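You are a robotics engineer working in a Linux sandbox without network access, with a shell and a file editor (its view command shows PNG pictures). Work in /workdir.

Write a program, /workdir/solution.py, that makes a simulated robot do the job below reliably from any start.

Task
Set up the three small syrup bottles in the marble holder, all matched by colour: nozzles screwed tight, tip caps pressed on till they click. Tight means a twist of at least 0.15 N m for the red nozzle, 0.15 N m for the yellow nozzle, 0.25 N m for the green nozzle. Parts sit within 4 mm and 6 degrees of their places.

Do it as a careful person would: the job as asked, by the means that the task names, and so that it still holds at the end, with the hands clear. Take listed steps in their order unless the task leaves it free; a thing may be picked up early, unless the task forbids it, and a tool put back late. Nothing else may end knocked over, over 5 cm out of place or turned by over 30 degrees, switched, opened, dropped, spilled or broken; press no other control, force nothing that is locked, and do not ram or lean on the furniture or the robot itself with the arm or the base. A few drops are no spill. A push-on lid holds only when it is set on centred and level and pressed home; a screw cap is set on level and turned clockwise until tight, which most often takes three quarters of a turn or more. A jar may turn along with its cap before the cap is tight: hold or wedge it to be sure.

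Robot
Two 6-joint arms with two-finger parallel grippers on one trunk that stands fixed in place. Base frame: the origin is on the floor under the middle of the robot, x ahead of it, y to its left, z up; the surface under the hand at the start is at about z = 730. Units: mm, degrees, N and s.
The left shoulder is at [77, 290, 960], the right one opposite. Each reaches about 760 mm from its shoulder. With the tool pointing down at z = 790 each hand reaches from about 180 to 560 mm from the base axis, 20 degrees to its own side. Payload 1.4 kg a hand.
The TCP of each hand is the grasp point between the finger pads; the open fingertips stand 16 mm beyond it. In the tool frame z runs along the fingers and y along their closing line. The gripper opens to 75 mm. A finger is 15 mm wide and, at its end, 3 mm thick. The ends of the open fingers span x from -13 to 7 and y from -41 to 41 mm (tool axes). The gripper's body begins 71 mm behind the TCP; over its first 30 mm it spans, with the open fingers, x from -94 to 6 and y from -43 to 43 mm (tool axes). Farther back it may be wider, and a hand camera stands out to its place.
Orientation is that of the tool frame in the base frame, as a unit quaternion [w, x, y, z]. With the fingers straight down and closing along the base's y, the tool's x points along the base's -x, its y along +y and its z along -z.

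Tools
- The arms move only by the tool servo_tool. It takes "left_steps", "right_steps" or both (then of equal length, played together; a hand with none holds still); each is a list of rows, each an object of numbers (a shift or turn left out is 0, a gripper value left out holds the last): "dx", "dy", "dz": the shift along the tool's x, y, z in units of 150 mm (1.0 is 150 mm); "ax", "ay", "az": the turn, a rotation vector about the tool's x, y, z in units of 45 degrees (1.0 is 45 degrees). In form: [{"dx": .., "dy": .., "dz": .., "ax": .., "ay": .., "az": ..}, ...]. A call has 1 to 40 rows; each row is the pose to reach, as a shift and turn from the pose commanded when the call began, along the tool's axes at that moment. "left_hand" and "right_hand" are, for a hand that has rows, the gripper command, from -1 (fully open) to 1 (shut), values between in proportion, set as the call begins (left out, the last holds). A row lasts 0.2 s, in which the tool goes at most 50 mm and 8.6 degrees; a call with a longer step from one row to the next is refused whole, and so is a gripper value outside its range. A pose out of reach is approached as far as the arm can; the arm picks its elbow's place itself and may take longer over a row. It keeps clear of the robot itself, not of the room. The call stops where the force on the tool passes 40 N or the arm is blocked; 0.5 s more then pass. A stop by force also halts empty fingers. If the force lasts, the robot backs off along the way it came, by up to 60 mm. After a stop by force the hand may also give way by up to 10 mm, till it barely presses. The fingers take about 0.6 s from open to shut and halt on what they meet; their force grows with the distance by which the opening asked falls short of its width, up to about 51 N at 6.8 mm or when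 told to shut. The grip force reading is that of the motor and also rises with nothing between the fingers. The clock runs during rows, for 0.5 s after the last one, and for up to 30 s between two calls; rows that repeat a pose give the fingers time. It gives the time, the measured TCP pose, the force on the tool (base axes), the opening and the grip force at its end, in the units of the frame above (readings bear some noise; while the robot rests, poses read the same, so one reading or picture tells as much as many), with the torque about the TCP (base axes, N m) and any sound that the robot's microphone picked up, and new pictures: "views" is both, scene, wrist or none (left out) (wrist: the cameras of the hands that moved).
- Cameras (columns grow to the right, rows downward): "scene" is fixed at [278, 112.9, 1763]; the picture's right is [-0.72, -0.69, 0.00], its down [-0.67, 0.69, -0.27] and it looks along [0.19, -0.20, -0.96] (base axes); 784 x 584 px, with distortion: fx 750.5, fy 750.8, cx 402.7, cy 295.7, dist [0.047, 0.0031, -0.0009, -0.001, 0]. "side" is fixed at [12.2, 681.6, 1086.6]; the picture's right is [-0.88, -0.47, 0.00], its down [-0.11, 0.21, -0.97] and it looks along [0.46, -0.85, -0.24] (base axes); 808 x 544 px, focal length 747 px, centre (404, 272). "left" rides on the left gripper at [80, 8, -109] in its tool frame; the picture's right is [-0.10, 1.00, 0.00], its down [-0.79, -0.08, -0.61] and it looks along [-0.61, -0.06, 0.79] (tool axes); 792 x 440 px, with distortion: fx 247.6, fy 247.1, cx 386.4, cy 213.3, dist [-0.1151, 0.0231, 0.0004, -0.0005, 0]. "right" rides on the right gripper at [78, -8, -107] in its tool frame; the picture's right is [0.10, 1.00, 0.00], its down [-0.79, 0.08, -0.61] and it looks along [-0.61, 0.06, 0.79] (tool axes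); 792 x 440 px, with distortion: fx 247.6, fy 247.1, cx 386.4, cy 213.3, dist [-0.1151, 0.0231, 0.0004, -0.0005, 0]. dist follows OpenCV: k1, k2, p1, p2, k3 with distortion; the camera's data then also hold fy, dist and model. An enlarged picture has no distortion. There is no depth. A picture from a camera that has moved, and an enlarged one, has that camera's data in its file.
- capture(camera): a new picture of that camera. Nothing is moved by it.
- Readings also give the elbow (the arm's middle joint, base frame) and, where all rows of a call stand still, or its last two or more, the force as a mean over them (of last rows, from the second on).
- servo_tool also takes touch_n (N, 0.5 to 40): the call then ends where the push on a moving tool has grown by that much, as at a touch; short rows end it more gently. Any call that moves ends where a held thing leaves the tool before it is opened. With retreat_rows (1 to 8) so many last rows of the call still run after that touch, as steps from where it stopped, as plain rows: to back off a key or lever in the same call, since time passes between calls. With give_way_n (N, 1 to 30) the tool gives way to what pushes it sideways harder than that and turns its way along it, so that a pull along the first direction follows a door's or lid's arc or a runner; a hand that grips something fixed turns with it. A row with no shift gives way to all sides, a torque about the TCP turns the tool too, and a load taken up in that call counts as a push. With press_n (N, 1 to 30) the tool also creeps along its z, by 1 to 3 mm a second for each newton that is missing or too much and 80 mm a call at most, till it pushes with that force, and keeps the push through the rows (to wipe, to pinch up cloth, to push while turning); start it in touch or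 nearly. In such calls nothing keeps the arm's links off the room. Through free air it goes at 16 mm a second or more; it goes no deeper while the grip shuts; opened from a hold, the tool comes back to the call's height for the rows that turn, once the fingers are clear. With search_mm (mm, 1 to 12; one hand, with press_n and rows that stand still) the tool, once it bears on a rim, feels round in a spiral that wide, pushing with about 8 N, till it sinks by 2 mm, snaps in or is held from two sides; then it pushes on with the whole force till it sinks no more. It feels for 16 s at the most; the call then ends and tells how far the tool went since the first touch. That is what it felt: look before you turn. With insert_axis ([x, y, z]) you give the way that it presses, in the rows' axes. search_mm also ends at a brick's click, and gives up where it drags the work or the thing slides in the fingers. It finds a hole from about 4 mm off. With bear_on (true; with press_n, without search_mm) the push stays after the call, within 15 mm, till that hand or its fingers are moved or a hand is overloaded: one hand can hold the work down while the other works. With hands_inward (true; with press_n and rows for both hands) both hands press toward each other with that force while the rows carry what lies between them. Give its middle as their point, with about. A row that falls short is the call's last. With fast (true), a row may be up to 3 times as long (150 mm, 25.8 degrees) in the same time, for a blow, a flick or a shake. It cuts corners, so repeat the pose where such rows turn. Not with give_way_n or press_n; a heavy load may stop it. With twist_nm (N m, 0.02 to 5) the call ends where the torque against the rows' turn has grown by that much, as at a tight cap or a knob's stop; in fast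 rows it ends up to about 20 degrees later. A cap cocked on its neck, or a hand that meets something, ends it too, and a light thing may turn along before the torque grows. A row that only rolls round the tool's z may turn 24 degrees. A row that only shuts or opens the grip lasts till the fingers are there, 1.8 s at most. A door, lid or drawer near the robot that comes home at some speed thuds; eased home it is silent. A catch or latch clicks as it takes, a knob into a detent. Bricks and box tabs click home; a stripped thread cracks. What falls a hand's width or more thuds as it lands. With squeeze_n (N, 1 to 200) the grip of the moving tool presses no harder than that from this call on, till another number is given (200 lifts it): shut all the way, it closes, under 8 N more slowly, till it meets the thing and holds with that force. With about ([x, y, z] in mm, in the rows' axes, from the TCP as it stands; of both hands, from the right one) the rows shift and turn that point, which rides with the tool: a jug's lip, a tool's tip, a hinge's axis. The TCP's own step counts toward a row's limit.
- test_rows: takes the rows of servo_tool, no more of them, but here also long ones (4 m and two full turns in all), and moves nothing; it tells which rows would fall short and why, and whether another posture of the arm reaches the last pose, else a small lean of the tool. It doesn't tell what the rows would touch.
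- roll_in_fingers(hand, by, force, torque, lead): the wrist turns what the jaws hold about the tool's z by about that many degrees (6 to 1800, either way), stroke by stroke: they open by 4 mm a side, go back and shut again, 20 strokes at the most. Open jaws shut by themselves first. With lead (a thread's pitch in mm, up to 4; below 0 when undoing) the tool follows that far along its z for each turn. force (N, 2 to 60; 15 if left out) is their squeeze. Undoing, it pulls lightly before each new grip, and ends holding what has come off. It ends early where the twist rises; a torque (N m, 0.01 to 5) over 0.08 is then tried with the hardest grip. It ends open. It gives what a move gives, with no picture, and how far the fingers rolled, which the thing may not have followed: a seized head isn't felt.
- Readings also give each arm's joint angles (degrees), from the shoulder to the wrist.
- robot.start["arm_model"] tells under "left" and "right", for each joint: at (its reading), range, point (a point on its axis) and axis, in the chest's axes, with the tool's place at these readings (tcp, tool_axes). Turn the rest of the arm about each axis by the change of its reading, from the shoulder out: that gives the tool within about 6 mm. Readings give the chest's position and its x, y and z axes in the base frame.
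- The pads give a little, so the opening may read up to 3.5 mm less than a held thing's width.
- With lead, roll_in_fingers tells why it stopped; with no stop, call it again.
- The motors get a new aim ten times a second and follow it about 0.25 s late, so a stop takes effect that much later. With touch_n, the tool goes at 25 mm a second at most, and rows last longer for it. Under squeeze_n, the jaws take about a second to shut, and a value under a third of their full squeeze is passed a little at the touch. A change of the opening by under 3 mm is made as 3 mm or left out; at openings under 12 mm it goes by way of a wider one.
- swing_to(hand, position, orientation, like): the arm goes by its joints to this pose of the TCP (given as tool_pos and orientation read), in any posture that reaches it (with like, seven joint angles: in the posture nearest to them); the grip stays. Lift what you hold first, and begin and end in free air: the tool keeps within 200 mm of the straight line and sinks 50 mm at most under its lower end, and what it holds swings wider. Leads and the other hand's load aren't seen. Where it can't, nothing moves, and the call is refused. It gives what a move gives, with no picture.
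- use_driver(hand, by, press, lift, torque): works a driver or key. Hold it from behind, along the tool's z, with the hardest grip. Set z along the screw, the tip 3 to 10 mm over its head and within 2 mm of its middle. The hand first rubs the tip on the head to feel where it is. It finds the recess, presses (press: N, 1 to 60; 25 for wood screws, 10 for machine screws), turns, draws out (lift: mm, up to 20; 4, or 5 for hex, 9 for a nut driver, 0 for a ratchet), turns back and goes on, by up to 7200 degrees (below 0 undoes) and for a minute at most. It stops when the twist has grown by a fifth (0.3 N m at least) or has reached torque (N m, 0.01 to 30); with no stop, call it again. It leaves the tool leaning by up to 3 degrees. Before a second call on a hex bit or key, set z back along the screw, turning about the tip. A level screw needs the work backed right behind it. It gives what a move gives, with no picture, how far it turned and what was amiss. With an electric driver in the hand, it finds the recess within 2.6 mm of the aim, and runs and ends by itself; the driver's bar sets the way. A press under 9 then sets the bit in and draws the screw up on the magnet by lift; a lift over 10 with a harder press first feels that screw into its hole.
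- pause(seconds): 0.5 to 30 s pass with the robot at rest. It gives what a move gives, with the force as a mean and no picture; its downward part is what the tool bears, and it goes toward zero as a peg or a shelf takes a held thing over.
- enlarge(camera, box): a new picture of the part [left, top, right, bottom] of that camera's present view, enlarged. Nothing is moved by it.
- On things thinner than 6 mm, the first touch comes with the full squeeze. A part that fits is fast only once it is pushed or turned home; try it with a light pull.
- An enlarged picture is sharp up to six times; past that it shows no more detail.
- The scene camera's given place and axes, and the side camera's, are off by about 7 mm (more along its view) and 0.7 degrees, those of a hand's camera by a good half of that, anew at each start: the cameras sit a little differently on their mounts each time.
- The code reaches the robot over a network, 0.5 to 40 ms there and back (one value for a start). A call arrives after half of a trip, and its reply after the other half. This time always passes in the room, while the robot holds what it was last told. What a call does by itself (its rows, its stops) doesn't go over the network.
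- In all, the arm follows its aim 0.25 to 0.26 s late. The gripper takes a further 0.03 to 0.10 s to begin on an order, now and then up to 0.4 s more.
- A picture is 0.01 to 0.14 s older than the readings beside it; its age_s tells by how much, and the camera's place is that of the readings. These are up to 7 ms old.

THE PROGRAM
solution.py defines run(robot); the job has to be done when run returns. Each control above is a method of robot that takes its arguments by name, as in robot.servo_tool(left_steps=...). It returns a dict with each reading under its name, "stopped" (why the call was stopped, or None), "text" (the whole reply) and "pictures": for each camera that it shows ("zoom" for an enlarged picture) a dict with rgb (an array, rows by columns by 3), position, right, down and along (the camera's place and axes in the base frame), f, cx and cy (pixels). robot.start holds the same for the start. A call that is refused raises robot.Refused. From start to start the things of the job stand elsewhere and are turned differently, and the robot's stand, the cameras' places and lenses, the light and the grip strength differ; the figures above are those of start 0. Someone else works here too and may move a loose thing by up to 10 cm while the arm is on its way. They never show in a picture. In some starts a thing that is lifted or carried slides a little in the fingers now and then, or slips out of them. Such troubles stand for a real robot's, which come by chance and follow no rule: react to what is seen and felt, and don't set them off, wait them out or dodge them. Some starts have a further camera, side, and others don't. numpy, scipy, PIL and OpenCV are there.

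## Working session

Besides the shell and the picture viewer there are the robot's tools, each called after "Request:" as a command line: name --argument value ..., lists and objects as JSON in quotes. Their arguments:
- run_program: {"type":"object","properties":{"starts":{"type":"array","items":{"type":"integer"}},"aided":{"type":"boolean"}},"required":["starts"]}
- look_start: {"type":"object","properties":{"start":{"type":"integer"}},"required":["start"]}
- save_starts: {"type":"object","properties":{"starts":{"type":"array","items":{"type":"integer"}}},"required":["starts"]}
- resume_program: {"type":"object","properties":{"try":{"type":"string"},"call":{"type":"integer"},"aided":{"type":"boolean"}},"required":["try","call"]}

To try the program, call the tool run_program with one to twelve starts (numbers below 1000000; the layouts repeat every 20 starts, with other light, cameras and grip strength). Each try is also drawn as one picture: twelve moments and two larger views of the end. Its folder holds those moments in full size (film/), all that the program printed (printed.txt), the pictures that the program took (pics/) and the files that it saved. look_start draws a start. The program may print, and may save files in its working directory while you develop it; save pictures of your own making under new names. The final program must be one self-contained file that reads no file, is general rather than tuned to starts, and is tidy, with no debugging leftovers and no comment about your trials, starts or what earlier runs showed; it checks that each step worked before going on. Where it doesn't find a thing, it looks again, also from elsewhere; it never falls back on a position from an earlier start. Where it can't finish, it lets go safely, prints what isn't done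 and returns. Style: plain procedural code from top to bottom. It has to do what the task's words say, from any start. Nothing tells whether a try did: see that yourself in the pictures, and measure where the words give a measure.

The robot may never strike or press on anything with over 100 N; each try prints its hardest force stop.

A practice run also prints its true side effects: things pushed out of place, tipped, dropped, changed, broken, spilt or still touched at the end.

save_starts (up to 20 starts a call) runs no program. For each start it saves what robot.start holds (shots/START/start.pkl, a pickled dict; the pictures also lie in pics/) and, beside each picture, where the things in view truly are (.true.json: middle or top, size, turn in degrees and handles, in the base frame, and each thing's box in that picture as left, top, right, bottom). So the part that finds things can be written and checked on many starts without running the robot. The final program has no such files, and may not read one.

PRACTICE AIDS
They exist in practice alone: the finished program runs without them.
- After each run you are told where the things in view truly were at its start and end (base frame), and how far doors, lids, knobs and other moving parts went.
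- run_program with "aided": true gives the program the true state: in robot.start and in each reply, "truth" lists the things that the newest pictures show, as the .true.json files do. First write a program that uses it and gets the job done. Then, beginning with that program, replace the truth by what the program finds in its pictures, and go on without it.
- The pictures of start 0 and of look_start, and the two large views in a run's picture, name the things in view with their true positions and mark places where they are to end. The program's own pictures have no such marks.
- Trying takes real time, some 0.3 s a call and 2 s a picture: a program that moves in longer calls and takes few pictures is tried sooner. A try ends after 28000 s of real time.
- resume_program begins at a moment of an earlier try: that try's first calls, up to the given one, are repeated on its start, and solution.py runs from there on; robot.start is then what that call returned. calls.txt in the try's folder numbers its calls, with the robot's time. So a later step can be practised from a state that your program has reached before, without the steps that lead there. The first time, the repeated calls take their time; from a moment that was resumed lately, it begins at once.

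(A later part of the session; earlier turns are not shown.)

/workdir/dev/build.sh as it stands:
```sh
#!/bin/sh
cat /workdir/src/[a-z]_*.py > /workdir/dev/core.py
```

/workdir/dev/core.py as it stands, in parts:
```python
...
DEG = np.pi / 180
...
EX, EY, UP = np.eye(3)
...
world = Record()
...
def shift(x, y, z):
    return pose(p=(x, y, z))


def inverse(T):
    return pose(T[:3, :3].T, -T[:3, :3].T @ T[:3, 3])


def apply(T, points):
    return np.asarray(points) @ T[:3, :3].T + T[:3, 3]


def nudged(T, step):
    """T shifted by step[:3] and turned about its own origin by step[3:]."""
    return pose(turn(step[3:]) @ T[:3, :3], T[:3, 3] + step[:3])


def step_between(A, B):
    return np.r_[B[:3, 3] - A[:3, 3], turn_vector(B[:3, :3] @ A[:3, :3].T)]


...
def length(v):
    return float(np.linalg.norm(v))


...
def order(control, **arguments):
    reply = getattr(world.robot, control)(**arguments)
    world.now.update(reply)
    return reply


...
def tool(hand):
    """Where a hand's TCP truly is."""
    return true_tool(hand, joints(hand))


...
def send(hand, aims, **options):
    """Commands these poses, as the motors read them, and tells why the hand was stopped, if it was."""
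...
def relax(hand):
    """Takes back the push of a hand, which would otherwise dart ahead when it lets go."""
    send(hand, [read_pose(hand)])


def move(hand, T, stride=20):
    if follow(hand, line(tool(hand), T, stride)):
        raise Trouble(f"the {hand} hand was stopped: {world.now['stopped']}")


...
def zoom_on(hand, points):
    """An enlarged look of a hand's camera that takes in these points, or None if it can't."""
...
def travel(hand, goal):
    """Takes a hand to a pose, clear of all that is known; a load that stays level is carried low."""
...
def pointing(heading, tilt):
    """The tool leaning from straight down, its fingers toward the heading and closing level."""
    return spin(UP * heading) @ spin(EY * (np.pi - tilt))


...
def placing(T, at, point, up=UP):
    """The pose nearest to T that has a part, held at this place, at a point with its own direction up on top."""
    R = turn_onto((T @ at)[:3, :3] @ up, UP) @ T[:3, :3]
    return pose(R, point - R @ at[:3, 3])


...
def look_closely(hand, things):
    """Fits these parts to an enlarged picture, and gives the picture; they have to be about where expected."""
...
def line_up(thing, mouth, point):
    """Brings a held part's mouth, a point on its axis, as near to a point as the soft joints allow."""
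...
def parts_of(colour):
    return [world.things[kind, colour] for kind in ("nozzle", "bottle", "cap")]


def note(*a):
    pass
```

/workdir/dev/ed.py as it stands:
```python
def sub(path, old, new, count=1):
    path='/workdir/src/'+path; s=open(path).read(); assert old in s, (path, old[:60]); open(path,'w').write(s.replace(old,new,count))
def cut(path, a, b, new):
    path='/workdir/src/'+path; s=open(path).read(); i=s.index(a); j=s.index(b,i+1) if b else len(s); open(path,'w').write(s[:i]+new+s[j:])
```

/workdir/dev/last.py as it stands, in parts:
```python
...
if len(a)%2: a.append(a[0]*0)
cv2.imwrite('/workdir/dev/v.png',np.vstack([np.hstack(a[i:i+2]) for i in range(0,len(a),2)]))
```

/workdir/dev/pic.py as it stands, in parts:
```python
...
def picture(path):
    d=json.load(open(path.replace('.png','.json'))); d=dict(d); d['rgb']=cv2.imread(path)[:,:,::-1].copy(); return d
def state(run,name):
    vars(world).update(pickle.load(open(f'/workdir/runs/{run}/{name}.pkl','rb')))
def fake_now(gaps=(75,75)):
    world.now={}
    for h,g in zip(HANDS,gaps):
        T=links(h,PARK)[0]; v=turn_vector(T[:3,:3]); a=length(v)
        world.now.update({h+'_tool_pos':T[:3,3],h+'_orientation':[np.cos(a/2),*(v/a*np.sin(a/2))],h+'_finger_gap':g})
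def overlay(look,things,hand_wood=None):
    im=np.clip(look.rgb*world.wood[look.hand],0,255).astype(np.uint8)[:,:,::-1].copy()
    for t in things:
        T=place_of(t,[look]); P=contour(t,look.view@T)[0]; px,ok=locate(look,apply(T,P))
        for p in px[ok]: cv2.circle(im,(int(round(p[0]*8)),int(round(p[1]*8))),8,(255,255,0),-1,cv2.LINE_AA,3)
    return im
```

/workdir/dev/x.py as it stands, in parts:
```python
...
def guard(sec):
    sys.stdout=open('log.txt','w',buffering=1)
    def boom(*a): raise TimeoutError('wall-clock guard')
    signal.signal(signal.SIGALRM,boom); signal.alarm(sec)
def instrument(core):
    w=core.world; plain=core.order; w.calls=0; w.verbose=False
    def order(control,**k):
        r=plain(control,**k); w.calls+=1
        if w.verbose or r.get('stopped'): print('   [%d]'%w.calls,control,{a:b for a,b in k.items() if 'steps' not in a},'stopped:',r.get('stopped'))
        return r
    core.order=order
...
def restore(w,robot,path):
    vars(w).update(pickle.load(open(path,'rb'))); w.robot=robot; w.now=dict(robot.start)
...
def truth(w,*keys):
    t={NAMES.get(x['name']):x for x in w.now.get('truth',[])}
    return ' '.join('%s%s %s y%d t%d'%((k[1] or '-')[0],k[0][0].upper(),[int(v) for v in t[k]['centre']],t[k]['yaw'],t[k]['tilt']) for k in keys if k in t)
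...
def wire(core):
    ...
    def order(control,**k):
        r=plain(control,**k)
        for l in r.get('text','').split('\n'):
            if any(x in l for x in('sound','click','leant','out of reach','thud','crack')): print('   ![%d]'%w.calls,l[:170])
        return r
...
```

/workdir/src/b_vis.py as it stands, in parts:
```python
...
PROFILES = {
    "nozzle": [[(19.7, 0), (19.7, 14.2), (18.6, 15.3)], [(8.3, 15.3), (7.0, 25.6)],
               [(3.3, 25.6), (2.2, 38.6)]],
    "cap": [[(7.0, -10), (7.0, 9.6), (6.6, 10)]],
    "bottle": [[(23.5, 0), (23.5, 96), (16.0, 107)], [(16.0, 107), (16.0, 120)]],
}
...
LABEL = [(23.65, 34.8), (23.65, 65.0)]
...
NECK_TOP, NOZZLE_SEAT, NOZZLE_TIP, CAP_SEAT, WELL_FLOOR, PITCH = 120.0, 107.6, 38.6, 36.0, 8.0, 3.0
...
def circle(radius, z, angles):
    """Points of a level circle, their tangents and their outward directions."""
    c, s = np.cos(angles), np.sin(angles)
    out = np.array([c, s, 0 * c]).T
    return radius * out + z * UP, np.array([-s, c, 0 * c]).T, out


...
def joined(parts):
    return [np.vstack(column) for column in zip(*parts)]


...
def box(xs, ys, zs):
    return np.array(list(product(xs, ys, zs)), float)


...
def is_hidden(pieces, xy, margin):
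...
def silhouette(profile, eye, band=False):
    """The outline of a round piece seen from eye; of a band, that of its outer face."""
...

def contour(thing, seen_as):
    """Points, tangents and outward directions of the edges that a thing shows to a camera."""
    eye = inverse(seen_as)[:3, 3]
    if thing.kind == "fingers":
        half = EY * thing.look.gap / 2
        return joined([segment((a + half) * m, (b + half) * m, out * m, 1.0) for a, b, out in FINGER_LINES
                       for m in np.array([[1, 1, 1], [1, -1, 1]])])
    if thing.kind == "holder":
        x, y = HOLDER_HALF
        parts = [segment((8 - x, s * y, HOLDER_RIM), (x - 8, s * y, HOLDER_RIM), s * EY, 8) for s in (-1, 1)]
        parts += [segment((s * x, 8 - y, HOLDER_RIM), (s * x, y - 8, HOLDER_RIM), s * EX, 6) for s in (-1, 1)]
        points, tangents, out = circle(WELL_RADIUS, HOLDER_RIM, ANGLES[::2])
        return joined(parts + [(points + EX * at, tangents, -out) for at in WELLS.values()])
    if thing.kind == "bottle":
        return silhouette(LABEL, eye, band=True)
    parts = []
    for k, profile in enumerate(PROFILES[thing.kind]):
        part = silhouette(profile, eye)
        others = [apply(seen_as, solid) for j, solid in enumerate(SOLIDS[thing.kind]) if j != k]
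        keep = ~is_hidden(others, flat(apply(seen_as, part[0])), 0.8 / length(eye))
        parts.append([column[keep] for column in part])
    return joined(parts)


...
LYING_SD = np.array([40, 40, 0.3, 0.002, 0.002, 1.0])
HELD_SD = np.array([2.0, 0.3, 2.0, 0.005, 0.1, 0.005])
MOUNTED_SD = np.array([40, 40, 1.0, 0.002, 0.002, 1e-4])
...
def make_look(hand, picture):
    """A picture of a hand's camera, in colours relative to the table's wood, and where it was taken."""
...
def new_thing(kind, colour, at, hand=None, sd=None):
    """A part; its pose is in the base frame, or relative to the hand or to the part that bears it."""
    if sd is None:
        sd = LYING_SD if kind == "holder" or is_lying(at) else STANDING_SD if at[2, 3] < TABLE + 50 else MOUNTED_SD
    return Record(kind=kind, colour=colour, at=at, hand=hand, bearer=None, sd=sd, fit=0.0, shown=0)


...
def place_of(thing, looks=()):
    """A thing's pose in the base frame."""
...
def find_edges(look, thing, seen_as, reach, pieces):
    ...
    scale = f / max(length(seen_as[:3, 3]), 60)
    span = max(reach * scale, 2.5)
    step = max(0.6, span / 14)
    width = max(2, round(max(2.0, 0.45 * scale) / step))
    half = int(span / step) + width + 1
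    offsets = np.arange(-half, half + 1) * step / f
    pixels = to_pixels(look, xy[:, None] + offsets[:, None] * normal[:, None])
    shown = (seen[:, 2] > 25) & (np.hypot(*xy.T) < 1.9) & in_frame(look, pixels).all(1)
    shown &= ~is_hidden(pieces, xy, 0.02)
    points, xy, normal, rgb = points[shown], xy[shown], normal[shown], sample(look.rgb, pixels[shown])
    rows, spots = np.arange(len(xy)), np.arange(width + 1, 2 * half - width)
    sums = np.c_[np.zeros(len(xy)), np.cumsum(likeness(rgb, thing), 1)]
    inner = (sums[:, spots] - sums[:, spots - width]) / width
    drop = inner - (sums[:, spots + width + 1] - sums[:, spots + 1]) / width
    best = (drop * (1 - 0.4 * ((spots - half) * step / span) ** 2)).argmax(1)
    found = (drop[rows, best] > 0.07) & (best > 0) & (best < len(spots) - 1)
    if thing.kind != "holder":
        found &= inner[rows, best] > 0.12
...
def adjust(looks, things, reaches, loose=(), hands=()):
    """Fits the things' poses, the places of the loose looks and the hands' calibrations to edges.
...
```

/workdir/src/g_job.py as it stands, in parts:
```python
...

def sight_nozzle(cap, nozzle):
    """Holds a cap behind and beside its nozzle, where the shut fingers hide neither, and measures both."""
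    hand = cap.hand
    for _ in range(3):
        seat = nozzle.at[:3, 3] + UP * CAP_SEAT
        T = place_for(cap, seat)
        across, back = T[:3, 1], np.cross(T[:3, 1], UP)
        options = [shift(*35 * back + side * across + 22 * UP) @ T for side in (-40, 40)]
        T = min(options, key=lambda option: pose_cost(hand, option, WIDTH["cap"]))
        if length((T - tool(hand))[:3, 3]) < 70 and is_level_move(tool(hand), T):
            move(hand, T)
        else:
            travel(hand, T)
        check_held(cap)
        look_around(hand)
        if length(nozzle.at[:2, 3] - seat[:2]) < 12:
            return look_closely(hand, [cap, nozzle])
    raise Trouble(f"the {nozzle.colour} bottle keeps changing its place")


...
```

Request:
resume_program --try "020_start2" --call 221 --aided true

```text
start 2: the program ran to its end; ended at 402 s after 36 calls; force stops 0; side effects: none; picture: runs/023_start2/film.png
truly, at the start (base frame, mm): syrup holder middle [565.0, 0.0, 748.0], turned 95.0 degrees; small hibiscus syrup bottle middle [426.0, 118.0, 790.0], turned 60.0 degrees; small tea syrup bottle middle [526.0, 290.0, 790.0], turned -151.0 degrees; small mint syrup bottle middle [592.0, 169.0, 790.0], turned 98.0 degrees; red nozzle middle [423.0, -166.0, 749.0], turned 61.0 degrees; red tip cap middle [312.0, -287.0, 737.0], turned 177.0 degrees; yellow nozzle middle [378.0, -274.0, 749.0], turned -163.0 degrees; yellow tip cap middle [636.0, -243.0, 737.0], turned -83.0 degrees; green nozzle middle [458.0, -235.0, 749.0], turned -47.0 degrees; green tip cap middle [587.0, -197.0, 737.0], turned -28.0 degrees; timer pillar middle [384.0, 405.0, 787.0], turned -90.0 degrees; timer pillar middle [384.0, 335.0, 787.0], turned -90.0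 degrees; thumb nut middle [312.0, 420.0, 738.0], turned -90.0 degrees; thumb nut middle [312.0, 345.0, 738.0], turned -90.0 degrees; peg board middle [384.0, 370.0, 747.0], turned -90.0 degrees; little cup middle [377.0, -455.0, 755.0], turned -90.0 degrees
truly, at the end (base frame, mm): syrup holder middle [565.0, 0.0, 748.0], turned 95.0 degrees; small hibiscus syrup bottle middle [402.0, 6.0, 754.0], turned -46.0 degrees; small tea syrup bottle middle [526.0, 290.0, 790.0], turned -151.0 degrees; small mint syrup bottle middle [592.0, 169.0, 790.0], turned 98.0 degrees; red nozzle middle [354.0, -41.0, 754.0], turned -46.0 degrees; red tip cap middle [342.0, -52.0, 754.0], turned 134.0 degrees; yellow nozzle middle [378.0, -274.0, 749.0], turned -163.0 degrees; yellow tip cap middle [636.0, -243.0, 737.0], turned -83.0 degrees; green nozzle middle [458.0, -235.0, 749.0], turned -47.0 degrees; green tip cap middle [587.0, -197.0, 737.0], turned -28.0 degrees; timer pillar middle [384.0, 405.0, 787.0], turned -90.0 degrees; thumb nut middle [312.0, 420.0, 738.0], turned -90.0 degrees; timer pillar middle [384.0, 335.0, 787.0], turned -90.0 degrees; thumb nut middle [312.0, 345.0, 738.0], turned -90.0 degrees; peg board middle [384.0, 370.0, 747.0], turned -90.0 degrees; timer base middle [452.0, 570.0, 793.0], turned -90.0 degrees
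```

```bash
cd /workdir && cat runs/023_start2/log.txt
```

```text
[222-224 t377 cpu0.7] travel right [386.9  25.7 922.3] -> None 
[225-225 t377 cpu0.1] seek [1] red nozzle -> True 
[225-226 t377 cpu0.1] look_closely right ['red nozzle'] -> ok red nozzle fit 1.00/51 [397.2  35.6 840.2] | rN [402, 36, 857] y-62 t0
   ![228] right hand out of reach, approached as far as the arm can: row 1 (row 1: joint 4 at its end (1 is at the shoulder); short by 15.0 mm and 4.0 degrees)
   ![229] right hand out of reach, approached as far as the arm can: row 1 (row 1: joint 4 at its end (1 is at the shoulder); short by 7.0 mm and 2.0 degrees)
   ![230] right hand out of reach, approached as far as the arm can: row 1 (row 1: joint 4 at its end (1 is at the shoulder); short by 5.0 mm and 2.0 degrees)
   ![231] right hand out of reach, approached as far as the arm can: row 1 (row 1: joint 4 at its end (1 is at the shoulder); short by 4.0 mm and 2.0 degrees)
checkpoint over call 231
   ![232] right hand out of reach, approached as far as the arm can: row 1 (row 1: joint 4 at its end (1 is at the shoulder); short by 7.0 mm and 1.0 degrees)
   ![233] right hand out of reach, approached as far as the arm can: row 1 (row 1: joint 4 at its end (1 is at the shoulder); short by 15.0 mm and 1.0 degrees)
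[-9.74 -9.56  0.67  1.49 -1.1   0.08] [-1.6, -0.3, -1.3] rN [402, 36, 857] y-62 t0 rC [402, 36, 874] y124 t0
   ![234] right hand out of reach, approached as far as the arm can: row 1 (row 1: joint 4 at its end (1 is at the shoulder); short by 13.0 mm and 2.0 degrees)
[-9.25 -9.29 -0.16  1.48 -1.35  0.08] [-2.6, -2.3, -1.7] rN [402, 36, 857] y-62 t0 rC [402, 36, 874] y124 t0
   ![235] right hand out of reach, approached as far as the arm can: row 1 (row 1: joint 4 at its end (1 is at the shoulder); short by 13.0 mm and 2.0 degrees)
[-7.55 -7.6  -0.04  1.83 -1.57  0.09] [-1.0, -1.4, -0.9] rN [403, 37, 857] y-62 t1 rC [403, 37, 874] y124 t1
   ![236] right hand out of reach, approached as far as the arm can: row 1 (row 1: joint 4 at its end (1 is at the shoulder); short by 11.0 mm and 2.0 degrees)
[-7.46 -7.7  -0.04  1.83 -1.57  0.09] [0.7, 0.2, 1.5] rN [403, 37, 857] y-62 t1 rC [403, 37, 874] y124 t1
   ![237] right hand out of reach, approached as far as the arm can: row 1 (row 1: joint 4 at its end (1 is at the shoulder); short by 11.0 mm and 2.0 degrees)
[-7.67 -8.38  0.18  1.78 -1.46  0.08] [3.5, 4.2, 3.3] rN [403, 36, 857] y-62 t0 rC [403, 36, 874] y124 t0
   ![238] right hand out of reach, approached as far as the arm can: row 1 (row 1: joint 4 at its end (1 is at the shoulder); short by 12.0 mm and 2.0 degrees)
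[-9.33 -9.17 -0.53  1.49 -1.1   0.08] [1.0, 2.5, 3.9] rN [402, 35, 857] y-62 t0 rC [401, 35, 874] y124 t1
   ![239] right hand out of reach, approached as far as the arm can: row 1 (row 1: joint 4 at its end (1 is at the shoulder); short by 13.0 mm and 2.0 degrees)
[-8.93 -8.59 -0.56  1.48 -1.35  0.08] [-1.8, -2.6, 0.6] rN [402, 36, 857] y-62 t0 rC [402, 36, 874] y124 t0
   ![240] right hand out of reach, approached as far as the arm can: row 1 (row 1: joint 4 at its end (1 is at the shoulder); short by 13.0 mm and 2.0 degrees)
[-8.54 -8.3  -0.4   1.63 -1.41 -0.02] [0.0, 0.0, 1.8] rN [402, 36, 857] y-62 t0 rC [402, 36, 874] y124 t0
   ![241] right hand out of reach, approached as far as the arm can: row 1 (row 1: joint 4 at its end (1 is at the shoulder); short by 12.0 mm and 2.0 degrees)
[-9.33 -8.8  -0.96  1.54 -1.2  -0.02] [-4.9, -4.4, 0.7] rN [402, 35, 857] y-62 t0 rC [402, 35, 874] y124 t0
   ![242] right hand out of reach, approached as far as the arm can: row 1 (row 1: joint 4 at its end (1 is at the shoulder); short by 14.0 mm and 2.0 degrees)
[-8.93 -8.7  -0.76  1.48 -1.36 -0.02] [-2.3, -2.2, 1.0] rN [402, 36, 857] y-62 t0 rC [402, 36, 874] y124 t0
   ![243] right hand out of reach, approached as far as the arm can: row 1 (row 1: joint 4 at its end (1 is at the shoulder); short by 12.0 mm and 2.0 degrees)
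[-6.65 -6.32 -0.4   2.02 -1.73 -0.02] [-2.1, -1.6, 0.6] rN [404, 38, 857] y-62 t1 rC [404, 38, 874] y124 t1
   ![244] right hand out of reach, approached as far as the arm can: row 1 (row 1: joint 4 at its end (1 is at the shoulder); short by 10.0 mm and 3.0 degrees)
[-3.69 -3.57 -0.09  2.6  -2.47 -0.11] [-4.1, -4.3, 0.2] rN [407, 40, 858] y-62 t3 rC [407, 40, 875] y124 t3
   ![245] right hand out of reach, approached as far as the arm can: row 1 (row 1: joint 4 at its end (1 is at the shoulder); short by 6.0 mm and 4.0 degrees)
[-3.59 -3.56  0.11  2.6  -2.47 -0.11] [-3.1, -1.7, 0.8] rN [407, 40, 858] y-62 t3 rC [407, 40, 875] y124 t3
   ![246] right hand out of reach, approached as far as the arm can: row 1 (row 1: joint 4 at its end (1 is at the shoulder); short by 7.0 mm and 3.0 degrees)
[-5.27 -5.61  0.55  2.16 -2.04 -0.11] [3.6, 2.6, 4.7] rN [405, 38, 857] y-62 t2 rC [405, 38, 874] y124 t2
   ![247] right hand out of reach, approached as far as the arm can: row 1 (row 1: joint 4 at its end (1 is at the shoulder); short by 9.0 mm and 3.0 degrees)
[-6.45 -6.61 -0.48  1.91 -1.78 -0.16] [0.1, -1.0, 4.7] rN [404, 37, 857] y-62 t1 rC [404, 37, 874] y124 t1
   ![248] right hand out of reach, approached as far as the arm can: row 1 (row 1: joint 4 at its end (1 is at the shoulder); short by 11.0 mm and 3.0 degrees)
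[-6.45 -6.61 -0.48  1.91 -1.78 -0.16] [-0.6, -1.1, 4.3] rN [404, 37, 857] y-62 t1 rC [404, 37, 874] y124 t1
   ![249] right hand out of reach, approached as far as the arm can: row 1 (row 1: joint 4 at its end (1 is at the shoulder); short by 10.0 mm and 3.0 degrees)
[-6.45 -6.61 -0.48  1.91 -1.78 -0.16] [-0.2, -0.3, 4.8] rN [404, 37, 857] y-62 t1 rC [404, 37, 874] y124 t1
   ![250] right hand out of reach, approached as far as the arm can: row 1 (row 1: joint 4 at its end (1 is at the shoulder); short by 10.0 mm and 3.0 degrees)
[-6.46 -6.71 -0.48  1.91 -1.78 -0.16] [-1.3, -0.7, 3.9] rN [404, 37, 857] y-62 t1 rC [404, 37, 874] y124 t1
   ![251] right hand out of reach, approached as far as the arm can: row 1 (row 1: joint 4 at its end (1 is at the shoulder); short by 10.0 mm and 3.0 degrees)
[-6.46 -6.71 -0.48  1.91 -1.78 -0.16] [-0.4, -1.3, 3.4] rN [404, 37, 857] y-62 t1 rC [404, 37, 874] y124 t1
   ![252] right hand out of reach, approached as far as the arm can: row 1 (row 1: joint 4 at its end (1 is at the shoulder); short by 10.0 mm and 3.0 degrees)
[-6.46 -6.71 -0.48  1.91 -1.78 -0.16] [-0.7, 0.5, 3.3] rN [404, 37, 857] y-62 t1 rC [404, 37, 874] y124 t1
   ![253] right hand out of reach, approached as far as the arm can: row 1 (row 1: joint 4 at its end (1 is at the shoulder); short by 11.0 mm and 3.0 degrees)
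[-6.46 -6.71 -0.48  1.91 -1.78 -0.16] [-0.8, -0.1, 4.3] rN [404, 37, 857] y-62 t1 rC [404, 37, 874] y124 t1
   ![254] right hand out of reach, approached as far as the arm can: row 1 (row 1: joint 4 at its end (1 is at the shoulder); short by 10.0 mm and 3.0 degrees)
[-6.46 -6.71 -0.48  1.91 -1.78 -0.16] [0.0, -0.3, 4.2] rN [404, 37, 857] y-62 t1 rC [404, 37, 874] y124 t1
t: 397.9
left_tool_pos: [280.4, 450.7, 966.2]
left_orientation: [0.018, 0.0, 1.0, 0.015]
left_wrist_force: [1.0, -0.3, -0.4]
left_ft_torque: [0.0, 0.0, 0.02]
left_finger_gap: 75.0
left_gripper_force: 0.1
left_joint angles: [-29.4, 4.7, 0.0, 102.6, 70.2, 90.5, -29.4]
left_elbow: [96.1, 320.0, 1222.9]
right_tool_pos: [391.9, 39.6, 904.2]
right_orientation: [0.044, -0.41, 0.911, 0.022]
right_wrist_force: [0.0, -0.3, 4.2]
right_ft_torque: [0.2, -0.19, 0.0]
right_finger_gap: 2.9
right_gripper_force: 0.0
right_joint angles: [45.7, 60.3, 0.0, 30.4, 83.7, 89.5, -2.7]
right_elbow: [234.1, -120.9, 1090.8]
right hand out of reach, approached as far as the arm can: row 1 (row 1: joint 4 at its end (1 is at the shoulder); short by 10.0 mm and 3.0 degrees)
right joints allow a turn about the tool's z of: [120.0, -120.0]
chest position: [-0.0, 0.1, 959.9]
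chest axes: [[1.0, 0.0, 0.0001], [0.0, 1.0, 0.0], [-0.0001, 0.0, 1.0]]
dict_keys(['stopped', 'text', 't', 'left_tool_pos', 'left_orientation', 'left_wrist_force', 'left_ft_torque', 'left_finger_gap', 'left_gripper_force', 'left_joint angles', 'left_elbow', 'right_tool_pos', 'right_orientation', 'right_wrist_force', 'right_ft_torque', 'right_finger_gap', 'right_gripper_force', 'right_joint angles', 'right_elbow', "right joints allow a turn about the tool's z of", 'chest position', 'chest axes', 'truth', 'pictures', 'arm_model', 'left_mean force', 'right_mean force', 'taken', '5.46 times; it has an f, cx and cy of its own', 'right hand out of reach, approached as far as the arm can'])
[161.2  159.75 -92.6   -0.74   0.64   0.02]
   ![256] right hand out of reach, approached as far as the arm can: row 6 (row 6: the arm would meet the robot's body; short by 38.0 mm and 9.0 degrees)
   ![256] heard: thud
rN [354, -41, 754] y-46 t90 rB [402, 6, 754] y-46 t90 rC [342, -52, 754] y134 t90
```

```bash
cd /workdir && sed -i "s/('sound','click'/('heard','sound','click'/" dev/x.py && cat > solution.py <<'EOF'
import sys; sys.path.insert(0,'/workdir/dev')
from x import *
import core; wire(core)
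from core import *
def run(robot):
    guard(600); restore(world,robot,'/workdir/runs/020_start2/cap_lined.pkl'); world.calls=205
    nozzle,bottle,cap=parts_of('red'); hand=cap.hand
    T=shift(0,0,-8)@tool(hand)
    move(hand,shift(0,0,-4)@T)
    for k in range(12):
        e=step_between(tool(hand),T); e[2]=-5
        send(hand,[nudged(world.aim[hand],e)]*2)
        note('press',hand,cap)
    print(world.now.get('heard'))
    relax(hand)
    move(hand,shift(0,0,25)@tool(hand))
    note('lifted',hand,cap)
    order('capture',camera='scene')
    print(truth(world,*[(k,'red') for k in ('nozzle','bottle','cap')]))
EOF
```

```text
(no output)
```

Request:
resume_program --try "020_start2" --call 205 --aided true

```text
start 2: the program ran to its end; ended at 365 s after 16 calls; force stops 0; side effects: syrup red tip is still touched; picture: runs/024_start2/film.png
truly, at the start (base frame, mm): syrup holder middle [565.0, 0.0, 748.0], turned 95.0 degrees; small hibiscus syrup bottle middle [426.0, 118.0, 790.0], turned 60.0 degrees; small tea syrup bottle middle [526.0, 290.0, 790.0], turned -151.0 degrees; small mint syrup bottle middle [592.0, 169.0, 790.0], turned 98.0 degrees; red nozzle middle [423.0, -166.0, 749.0], turned 61.0 degrees; red tip cap middle [312.0, -287.0, 737.0], turned 177.0 degrees; yellow nozzle middle [378.0, -274.0, 749.0], turned -163.0 degrees; yellow tip cap middle [636.0, -243.0, 737.0], turned -83.0 degrees; green nozzle middle [458.0, -235.0, 749.0], turned -47.0 degrees; green tip cap middle [587.0, -197.0, 737.0], turned -28.0 degrees; timer pillar middle [384.0, 405.0, 787.0], turned -90.0 degrees; timer pillar middle [384.0, 335.0, 787.0], turned -90.0 degrees; thumb nut middle [312.0, 420.0, 738.0], turned -90.0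 degrees; thumb nut middle [312.0, 345.0, 738.0], turned -90.0 degrees; peg board middle [384.0, 370.0, 747.0], turned -90.0 degrees; little cup middle [377.0, -455.0, 755.0], turned -90.0 degrees
truly, at the end (base frame, mm): syrup holder middle [565.0, 0.0, 748.0], turned 95.0 degrees; small hibiscus syrup bottle middle [384.0, 25.0, 800.0], turned -25.0 degrees; small tea syrup bottle middle [526.0, 290.0, 790.0], turned -151.0 degrees; small mint syrup bottle middle [592.0, 169.0, 790.0], turned 98.0 degrees; red nozzle middle [392.0, 24.0, 866.0], turned -61.0 degrees; red tip cap middle [394.0, 24.0, 883.0], turned 125.0 degrees; yellow nozzle middle [378.0, -274.0, 749.0], turned -163.0 degrees; yellow tip cap middle [636.0, -243.0, 737.0], turned -83.0 degrees; green nozzle middle [458.0, -235.0, 749.0], turned -47.0 degrees; green tip cap middle [587.0, -197.0, 737.0], turned -28.0 degrees; timer pillar middle [384.0, 405.0, 787.0], turned -90.0 degrees; thumb nut middle [312.0, 420.0, 738.0], turned -90.0 degrees; timer pillar middle [384.0, 335.0, 787.0], turned -90.0 degrees; thumb nut middle [312.0, 345.0, 738.0], turned -90.0 degrees; peg board middle [384.0, 370.0, 747.0], turned -90.0 degrees; timer base middle [452.0, 570.0, 793.0], turned -90.0 degrees
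```

```bash
cd /workdir && cat runs/024_start2/log.txt
```

```text
  *[207] press q7 -98 red cap [387.7  25.9 879.1] tilt 0.3 F [-0.4 -1.5  2.7] Mz 0.01 gap 12.6 rN [394, 26, 857] y-61 t0 rC [395, 26, 875] y125 t6
  *[208] press q7 -97 red cap [388.   26.3 878.8] tilt 0.5 F [-0.2 -1.2  3. ] Mz 0.00 gap 12.6 rN [394, 26, 857] y-61 t1 rC [395, 26, 875] y124 t6
  *[209] press q7 -98 red cap [387.6  27.1 878.7] tilt 0.3 F [-0.7  3.1  3.4] Mz 0.00 gap 12.6 rN [394, 26, 857] y-61 t1 rC [395, 26, 875] y124 t6
  *[210] press q7 -98 red cap [388.   26.5 877.8] tilt 0.2 F [-1.1  1.   5.5] Mz -0.03 gap 12.6 rN [394, 26, 857] y-61 t0 rC [395, 26, 875] y124 t6
  *[211] press q7 -98 red cap [388.   26.6 876.8] tilt 0.1 F [-1.3 -0.6  5.7] Mz 0.05 gap 12.6 rN [394, 26, 857] y-61 t0 rC [395, 26, 875] y124 t6
   ![212] heard: snap
  *[212] press q7 -98 red cap [387.9  26.5 875.6] tilt 0.4 F [-0.7  0.9  4.9] Mz 0.02 gap 12.6 rN [394, 26, 857] y-61 t0 rC [395, 26, 874] y125 t5
  *[213] press q7 -98 red cap [388.   26.4 875.2] tilt 0.2 F [-1.5 -0.5  6.7] Mz 0.03 gap 12.6 rN [394, 26, 857] y-61 t0 rC [395, 26, 874] y124 t5
  *[214] press q7 -98 red cap [387.9  26.3 875. ] tilt 0.2 F [-0.1  0.7  7.8] Mz 0.01 gap 12.6 rN [394, 26, 857] y-61 t1 rC [395, 26, 874] y124 t5
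  *[215] press q7 -98 red cap [387.8  26.8 874.6] tilt 0.6 F [-1.2 -0.6  8.9] Mz 0.01 gap 12.6 rN [395, 26, 857] y-61 t1 rC [396, 26, 874] y124 t5
  *[216] press q7 -98 red cap [388.4  26.6 874.4] tilt 0.5 F [-1.2 -0.7 10.3] Mz -0.02 gap 12.6 rN [395, 26, 857] y-61 t1 rC [396, 25, 874] y124 t5
  *[217] press q7 -98 red cap [388.3  26.4 874.1] tilt 0.4 F [-1.8 -0.3 10.3] Mz -0.02 gap 12.6 rN [395, 26, 857] y-61 t1 rC [396, 25, 874] y124 t5
  *[218] press q7 -98 red cap [389.1  26.4 873.7] tilt 0.2 F [-1.3 -1.7 11. ] Mz 0.03 gap 12.6 rN [396, 25, 857] y-61 t1 rC [397, 25, 874] y124 t5
snap
  *[220] lifted q7 -98 red cap [388.   23.4 888.3] tilt 1.3 F [ 0.4  0.3 -2.1] Mz -0.04 gap 12.6 rN [392, 24, 866] y-61 t7 rC [394, 24, 883] y125 t7
rN [392, 24, 866] y-61 t7 rB [384, 25, 800] y-25 t7 rC [394, 24, 883] y125 t7
```

```bash
cd /workdir
ls runs/020_start2/pics | grep zoom.png; cat runs/020_start2/pics/$(ls runs/020_start2/pics | grep zoom.json | tail -3 | head -1); cat dev/pic.py
cat > /tmp/e.py <<'EOF'
import sys; sys.path.insert(0,'/workdir/dev')
from ed import *
sub('b_vis.py','''    shown &= ~is_hidden(pieces, xy, 0.02)
    points, xy, normal, rgb''','''    if thing.kind == "cap" and thing.hand == look.hand:
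        x, y, _ = apply(thing.at, points).T
        shown &= (x > 8.5) | (abs(y) < 4.5)
    else:
        shown &= ~is_hidden(pieces, xy, 0.02)
    points, xy, normal, rgb''')
EOF
python /tmp/e.py; sh dev/build.sh
```

```text
193_zoom.png
197_zoom.png
216_zoom.png
225_zoom.png
266_zoom.png
277_zoom.png
{"position": [297.9, 96.2, 1033.4], "right": [-0.2685, -0.9632, -0.0121], "down": [-0.893, 0.2535, -0.3718], "along": [0.3612, -0.089, -0.9283], "f": 1442.8, "cx": 238.6, "cy": 299.9, "age_s": 0.025}from x import *
import core, json, cv2, glob
from core import *
def picture(path):
    d=json.load(open(path.replace('.png','.json'))); d=dict(d); d['rgb']=cv2.imread(path)[:,:,::-1].copy(); return d
def state(run,name):
    vars(world).update(pickle.load(open(f'/workdir/runs/{run}/{name}.pkl','rb')))
def fake_now(gaps=(75,75)):
    world.now={}
    for h,g in zip(HANDS,gaps):
        T=links(h,PARK)[0]; v=turn_vector(T[:3,:3]); a=length(v)
        world.now.update({h+'_tool_pos':T[:3,3],h+'_orientation':[np.cos(a/2),*(v/a*np.sin(a/2))],h+'_finger_gap':g})
def overlay(look,things,hand_wood=None):
    im=np.clip(look.rgb*world.wood[look.hand],0,255).astype(np.uint8)[:,:,::-1].copy()
    for t in things:
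        T=place_of(t,[look]); P=contour(t,look.view@T)[0]; px,ok=locate(look,apply(T,P))
        for p in px[ok]: cv2.circle(im,(int(round(p[0]*8)),int(round(p[1]*8))),8,(255,255,0),-1,cv2.LINE_AA,3)
    return im
```

```bash
cd /workdir && ls runs/020_start2/pics | tail -30 | tr '\n' ' '; cat > dev/t20.py <<'EOF'
from pic import *
state('020_start2','fetched'); fake_now((75,12.6))
import sys
look=make_look('right',picture(sys.argv[1]))
nozzle,bottle,cap=parts_of('red'); a0=cap.at.copy()
ims=[overlay(look,[cap,nozzle])]
adjust([look],[cap,nozzle],(4,2,1.2,1.2))
print(cap.fit,cap.shown,place_of(cap,[look])[:3,3],place_of(cap,[look])[:3,2],step_between(a0,cap.at)*np.repeat((1,57.3),3),nozzle.fit,nozzle.at[:3,3])
ims.append(overlay(look,[cap,nozzle]))
cv2.imwrite('/workdir/dev/v.png',np.vstack(ims))
EOF
cd dev; for f in ../runs/020_start2/pics/*zoom.json; do echo $f $(cut -c1-40 $f); done
```

```text
192_right.json 192_right.png 193_zoom.json 193_zoom.png 196_right.json 196_right.png 197_zoom.json 197_zoom.png 215_right.json 215_right.png 216_zoom.json 216_zoom.png 224_right.json 224_right.png 225_zoom.json 225_zoom.png 262_right.json 262_right.png 265_right.json 265_right.png 266_zoom.json 266_zoom.png 274_right.json 274_right.png 276_right.json 276_right.png 277_zoom.json 277_zoom.png 294_scene.json 294_scene.png ../runs/020_start2/pics/193_zoom.json {"position": [244.4, -286.9, 911.9], "ri
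../runs/020_start2/pics/197_zoom.json {"position": [305.0, -361.3, 906.5], "ri
../runs/020_start2/pics/216_zoom.json {"position": [230.2, -107.7, 854.0], "ri
../runs/020_start2/pics/225_zoom.json {"position": [297.9, 96.2, 1033.4], "rig
../runs/020_start2/pics/266_zoom.json {"position": [252.4, 38.0, 967.7], "righ
../runs/020_start2/pics/277_zoom.json {"position": [478.0, -145.1, 972.1], "ri
```

```bash
cd /workdir/dev && timeout 60 python t20.py ../runs/020_start2/pics/225_zoom.png
```

```text
0.7878787878787878 33 [361.89  74.81 895.93] [-0.06  0.    1.  ] [-2.42  0.48 -2.54  0.03  3.6  -0.01] 0.9821428571428571 [386.26  24.96 837.85]
```

View /workdir/dev/v.png

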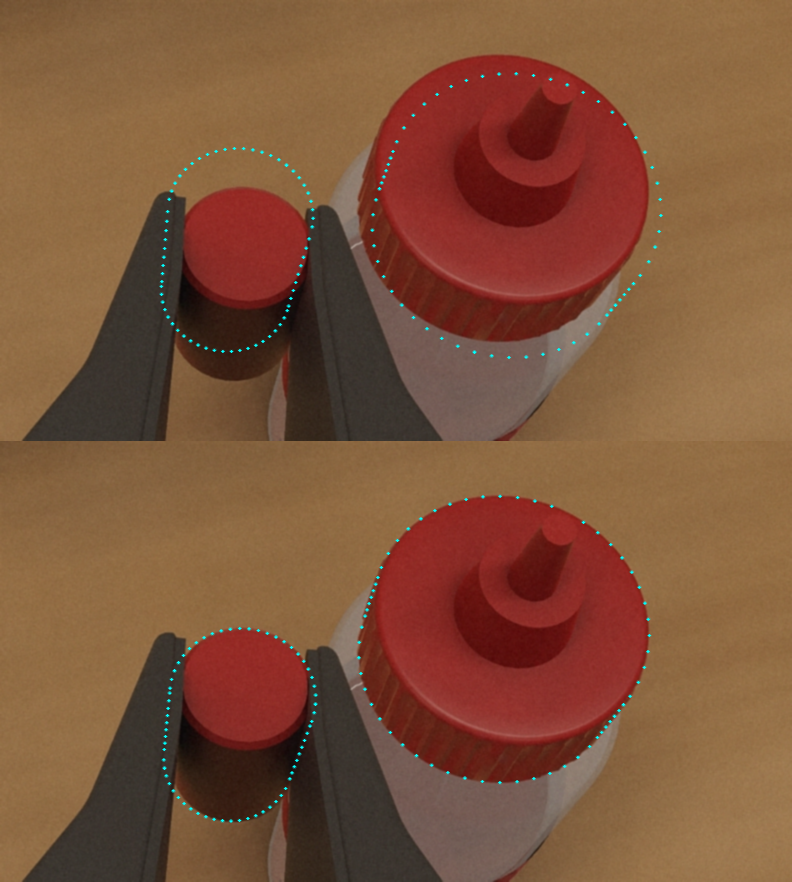

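```bash
cd /workdir && cat > /tmp/e.py <<'EOF'
import sys; sys.path.insert(0,'/workdir/dev')
from ed import *
sub('b_vis.py','''    if thing.kind == "cap" and thing.hand == look.hand:
        x, y, _ = apply(thing.at, points).T
        shown &= (x > 8.5) | (abs(y) < 4.5)
    else:
        shown &= ~is_hidden(pieces, xy, 0.02)
''','''    shown &= ~is_hidden(pieces, xy, 0.02)
''')
sub('b_vis.py','''        return silhouette(LABEL, eye, band=True)
''','''        return silhouette(LABEL, eye, band=True)
    if thing.kind == "cap" and thing.hand:
        return rims_between_fingers(thing, eye)
''')
sub('b_vis.py','''def contour(thing, seen_as):''','''def rims_between_fingers(cap, eye):
    """What a hand's camera sees of a cap in its fingers: the rim of its top, and the near rim of its mouth."""
    (radius, mouth), (_, top), _ = PROFILES["cap"][0]
    angles = np.arange(96) * np.pi / 48
    points, tangents, out = joined([circle(radius, top, angles), circle(radius, mouth, angles)])
    keep = (abs(points @ cap.at[1, :3]) < 5.2) & ((points[:, 2] > 0) | (out @ eye > 0))
    return points[keep], tangents[keep], out[keep]


def contour(thing, seen_as):''')
sub('b_vis.py','''    if thing.kind == "fingers":
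        return []
''','''    if thing.kind == "fingers" or thing.kind == "cap" and thing.hand:
        return []
''')
sub('b_vis.py','[(7.0, -10), (7.0, 9.6), (6.6, 10)]','[(7.0, -10), (7.0, 9.4), (6.4, 10)]')
sub('b_vis.py','HELD_SD = np.array([2.0, 0.3, 2.0,','HELD_SD = np.array([3.0, 0.3, 3.0,')
EOF
python /tmp/e.py; sh dev/build.sh; cd dev;  timeout 60 python t20.py ../runs/020_start2/pics/225_zoom.png
```

```text
0.64 75 [363.62  74.05 892.29] [ 0.04 -0.02  1.  ] [-4.6   0.73  0.91 -0.02 -1.99 -0.06] 0.9821428571428571 [386.26  24.96 837.85]
```

View /workdir/dev/v.png

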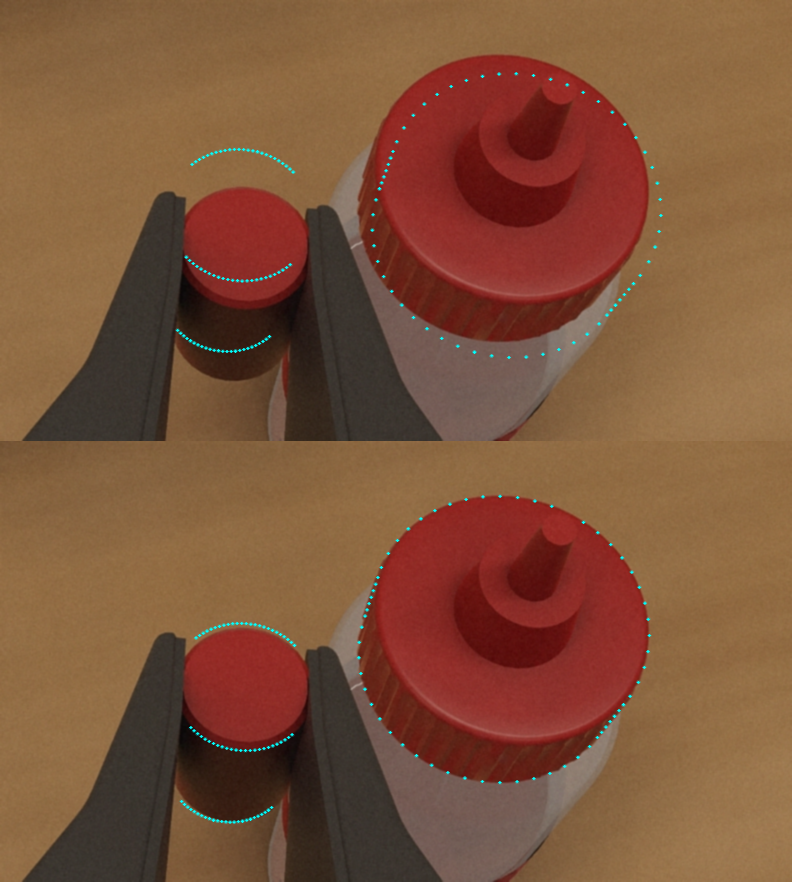

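```bash
cd /workdir && cat > /tmp/e.py <<'EOF'
import sys; sys.path.insert(0,'/workdir/dev')
from ed import *
sub('b_vis.py','HELD_SD = np.array([3.0, 0.3, 3.0,','HELD_SD = np.array([3.0, 0.6, 3.0,')
sub('g_job.py','''def sight_nozzle(cap, nozzle):''','''def gauge_cap(cap):
    """Measures how a cap sits in the fingers, from which it may have been squeezed some way."""
    look = zoom_on(cap.hand, apply(place_of(cap), box(*[(-16, 16)] * 3)))
    twins = [new_thing("cap", cap.colour, shift(0.8 * off, 0, 0.6 * off) @ cap.at, cap.hand, HELD_SD)
             for off in (0, -3, 3, -6, 6)]
    for twin in twins:
        adjust([look], [twin], (3, 3, 3, 2, 1.5, 1.2))
    best = max(twins, key=lambda twin: twin.fit)
    if best.fit > 0.3:
        cap.at, cap.fit = best.at, best.fit


def sight_nozzle(cap, nozzle):''')
sub('g_job.py','''            return look_closely(hand, [cap, nozzle])
''','''            gauge_cap(cap)
            return look_closely(hand, [nozzle])
''')
EOF
python /tmp/e.py; sh dev/build.sh; cd dev; cat > t20.py <<'EOF'
from pic import *
state('020_start2','fetched'); fake_now((75,12.6))
import sys
look=make_look('right',picture(sys.argv[1]))
nozzle,bottle,cap=parts_of('red'); a0=cap.at.copy()
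ims=[]
for off in (0,-3,3,-6,6):
    t=new_thing("cap", cap.colour, shift(0.8 * off, 0, 0.6 * off) @ cap.at, cap.hand, HELD_SD)
    adjust([look],[t],(3,3,3,2,1.5,1.2))
    print(off,t.fit,t.shown,place_of(t,[look])[:3,3],place_of(t,[look])[:3,2],step_between(a0,t.at)*np.repeat((1,57.3),3))
    ims.append(overlay(look,[t])[130:420,130:370])
cv2.imwrite('/workdir/dev/v.png',np.hstack(ims))
EOF
timeout 60 python t20.py ../runs/020_start2/pics/225_zoom.png
```

```text
0 1.0 75 [364.87  73.27 888.37] [ 0.05 -0.03  1.  ] [-7.26  1.15  4.12 -0.05 -2.58 -0.09]
-3 1.0 75 [364.87  73.27 888.37] [ 0.05 -0.03  1.  ] [-7.27  1.15  4.12 -0.06 -2.59 -0.08]
3 0.3466666666666667 75 [367.49  72.02 900.26] [-0.09  0.02  1.  ] [ 4.45  1.39  0.6  -0.01  5.66 -0.01]
-6 1.0 75 [364.87  73.27 888.37] [ 0.05 -0.03  1.  ] [-7.27  1.15  4.12 -0.07 -2.59 -0.07]
6 0.3333333333333333 75 [368.04  71.89 900.43] [-0.02 -0.01  1.  ] [ 4.88  1.36  1.01 -0.    1.27 -0.03]
```

```bash
cd /workdir && cat > solution.py <<'EOF'
import sys; sys.path.insert(0,'/workdir/dev')
from x import *
import core; instrument(core)
from core import *
def err(th,p): return p-(place_of(th)@shift(0,0,-10))[:3,3]
def A(th,p):
    for rise in (7,2.5): line_up(th,-10,p+UP*rise)
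    move(th.hand,shift(0,0,-4)@tool(th.hand))
def B(th,p,gain=1.0):
    hand,at=th.hand,th.at@shift(0,0,-10)
    move(hand,placing(tool(hand),at,p+12*UP))
    for k in range(14):
        T=tool(hand); e=p-(T@at)[:3,3]; off=length(e[:2]); h=-e[2]
        if h<0.5: break
        down=min(3,h/3) if off>0.7 else 3
        if h<3.5 and off>0.7 and k<11: down=0
        W=placing(T,at,p)
        if length(step_between(T,W)[3:])>1.2*DEG and h>5: move(hand,shift(0,0,h-down)@W)
        else: move(hand,shift(gain*e[0],gain*e[1],-down)@T)
def C(th,p): B(th,p,0.7)
def run(robot):
    guard(900); restore(world,robot,'/workdir/runs/020_start2/fetched.pkl'); world.calls=187
    cap=world.things['cap','red']; hand='right'; rng=np.random.default_rng(0)
    for name,T0 in (('down',shift(400,-90,850)@pointing(0.5,0)),('far',shift(560,-90,880)@pointing(0,25*DEG)),('side',shift(400,-90,890)@pointing(np.pi+0.3,-60*DEG))):
        core.travel(hand,T0); cap.at=inverse(T0)@shift(*T0[:3,3])@shift(0,0,-8)
        for f in (A,B,C):
            out=[]
            for k in range(5):
                a=rng.uniform(0,6.28); move(hand,shift(15*np.cos(a),15*np.sin(a),20)@T0)
                c=world.calls; p=T0[:3,3]-UP*18; f(cap,p); e=err(cap,p)
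                out.append('%.1f/%.1f/%d'%(length(e[:2]),e[2],world.calls-c))
            print(name,f.__name__,*out)
EOF
```

```text
(no output)
```

Request:
resume_program --try "020_start2" --call 187

```text
start 2: the program ran to its end; ended at 674 s after 435 calls; force stops 0; side effects: syrup red tip is still touched; picture: runs/025_start2/film.png
truly, at the start (base frame, mm): syrup holder middle [565.0, 0.0, 748.0], turned 95.0 degrees; small hibiscus syrup bottle middle [426.0, 118.0, 790.0], turned 60.0 degrees; small tea syrup bottle middle [526.0, 290.0, 790.0], turned -151.0 degrees; small mint syrup bottle middle [592.0, 169.0, 790.0], turned 98.0 degrees; red nozzle middle [423.0, -166.0, 749.0], turned 61.0 degrees; red tip cap middle [312.0, -287.0, 737.0], turned 177.0 degrees; yellow nozzle middle [378.0, -274.0, 749.0], turned -163.0 degrees; yellow tip cap middle [636.0, -243.0, 737.0], turned -83.0 degrees; green nozzle middle [458.0, -235.0, 749.0], turned -47.0 degrees; green tip cap middle [587.0, -197.0, 737.0], turned -28.0 degrees; timer pillar middle [384.0, 405.0, 787.0], turned -90.0 degrees; timer pillar middle [384.0, 335.0, 787.0], turned -90.0 degrees; thumb nut middle [312.0, 420.0, 738.0], turned -90.0 degrees; thumb nut middle [312.0, 345.0, 738.0], turned -90.0 degrees; peg board middle [384.0, 370.0, 747.0], turned -90.0 degrees; little cup middle [377.0, -455.0, 755.0], turned -90.0 degrees
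truly, at the end (base frame, mm): syrup holder middle [565.0, 0.0, 748.0], turned 95.0 degrees; small hibiscus syrup bottle middle [393.0, 23.0, 790.0], turned -26.0 degrees; small tea syrup bottle middle [526.0, 290.0, 790.0], turned -151.0 degrees; small mint syrup bottle middle [592.0, 169.0, 790.0], turned 98.0 degrees; red nozzle middle [393.0, 23.0, 857.0], turned -62.0 degrees; red tip cap middle [414.0, -92.0, 882.0], turned 123.0 degrees; yellow nozzle middle [378.0, -274.0, 749.0], turned -163.0 degrees; yellow tip cap middle [636.0, -243.0, 737.0], turned -83.0 degrees; green nozzle middle [458.0, -235.0, 749.0], turned -47.0 degrees; green tip cap middle [587.0, -197.0, 737.0], turned -28.0 degrees; timer pillar middle [384.0, 405.0, 787.0], turned -90.0 degrees; thumb nut middle [312.0, 420.0, 738.0], turned -90.0 degrees; timer pillar middle [384.0, 335.0, 787.0], turned -90.0 degrees; thumb nut middle [312.0, 345.0, 738.0], turned -90.0 degrees; peg board middle [384.0, 370.0, 747.0], turned -90.0 degrees; timer base middle [452.0, 570.0, 793.0], turned -90.0 degrees
```

```bash
cd /workdir && cat runs/025_start2/log.txt
```

```text
down A 1.7/-0.9/11 2.1/-1.4/7 1.1/-1.7/12 2.4/-2.5/11 1.2/-0.6/5
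down B 0.7/-0.3/5 1.7/-0.0/10 0.1/0.7/7 1.4/2.6/11 1.0/-0.1/5
down C 0.5/-0.4/7 0.9/2.2/8 1.5/0.7/9 1.2/1.6/7 0.2/1.7/8
far A 1.1/-0.1/19 2.5/-2.9/12 1.8/5.9/7 1.4/1.4/15 0.7/-0.1/16
far B 2.5/0.0/4 3.5/4.6/5 1.9/3.2/8 1.9/2.0/6 0.6/0.2/6
far C 0.6/0.8/8 1.4/2.1/9 0.2/0.8/7 0.3/-0.3/9 0.2/0.2/8
side A 0.9/1.0/12 0.4/1.3/6 1.0/1.6/10 0.1/0.6/6 0.7/1.8/11
side B 1.3/1.4/10 0.7/1.8/6 1.3/1.7/9 0.6/1.2/7 1.0/0.9/7
side C 0.5/3.3/9 0.7/0.1/7 1.0/2.1/11 0.8/1.0/6 0.4/1.1/7
```

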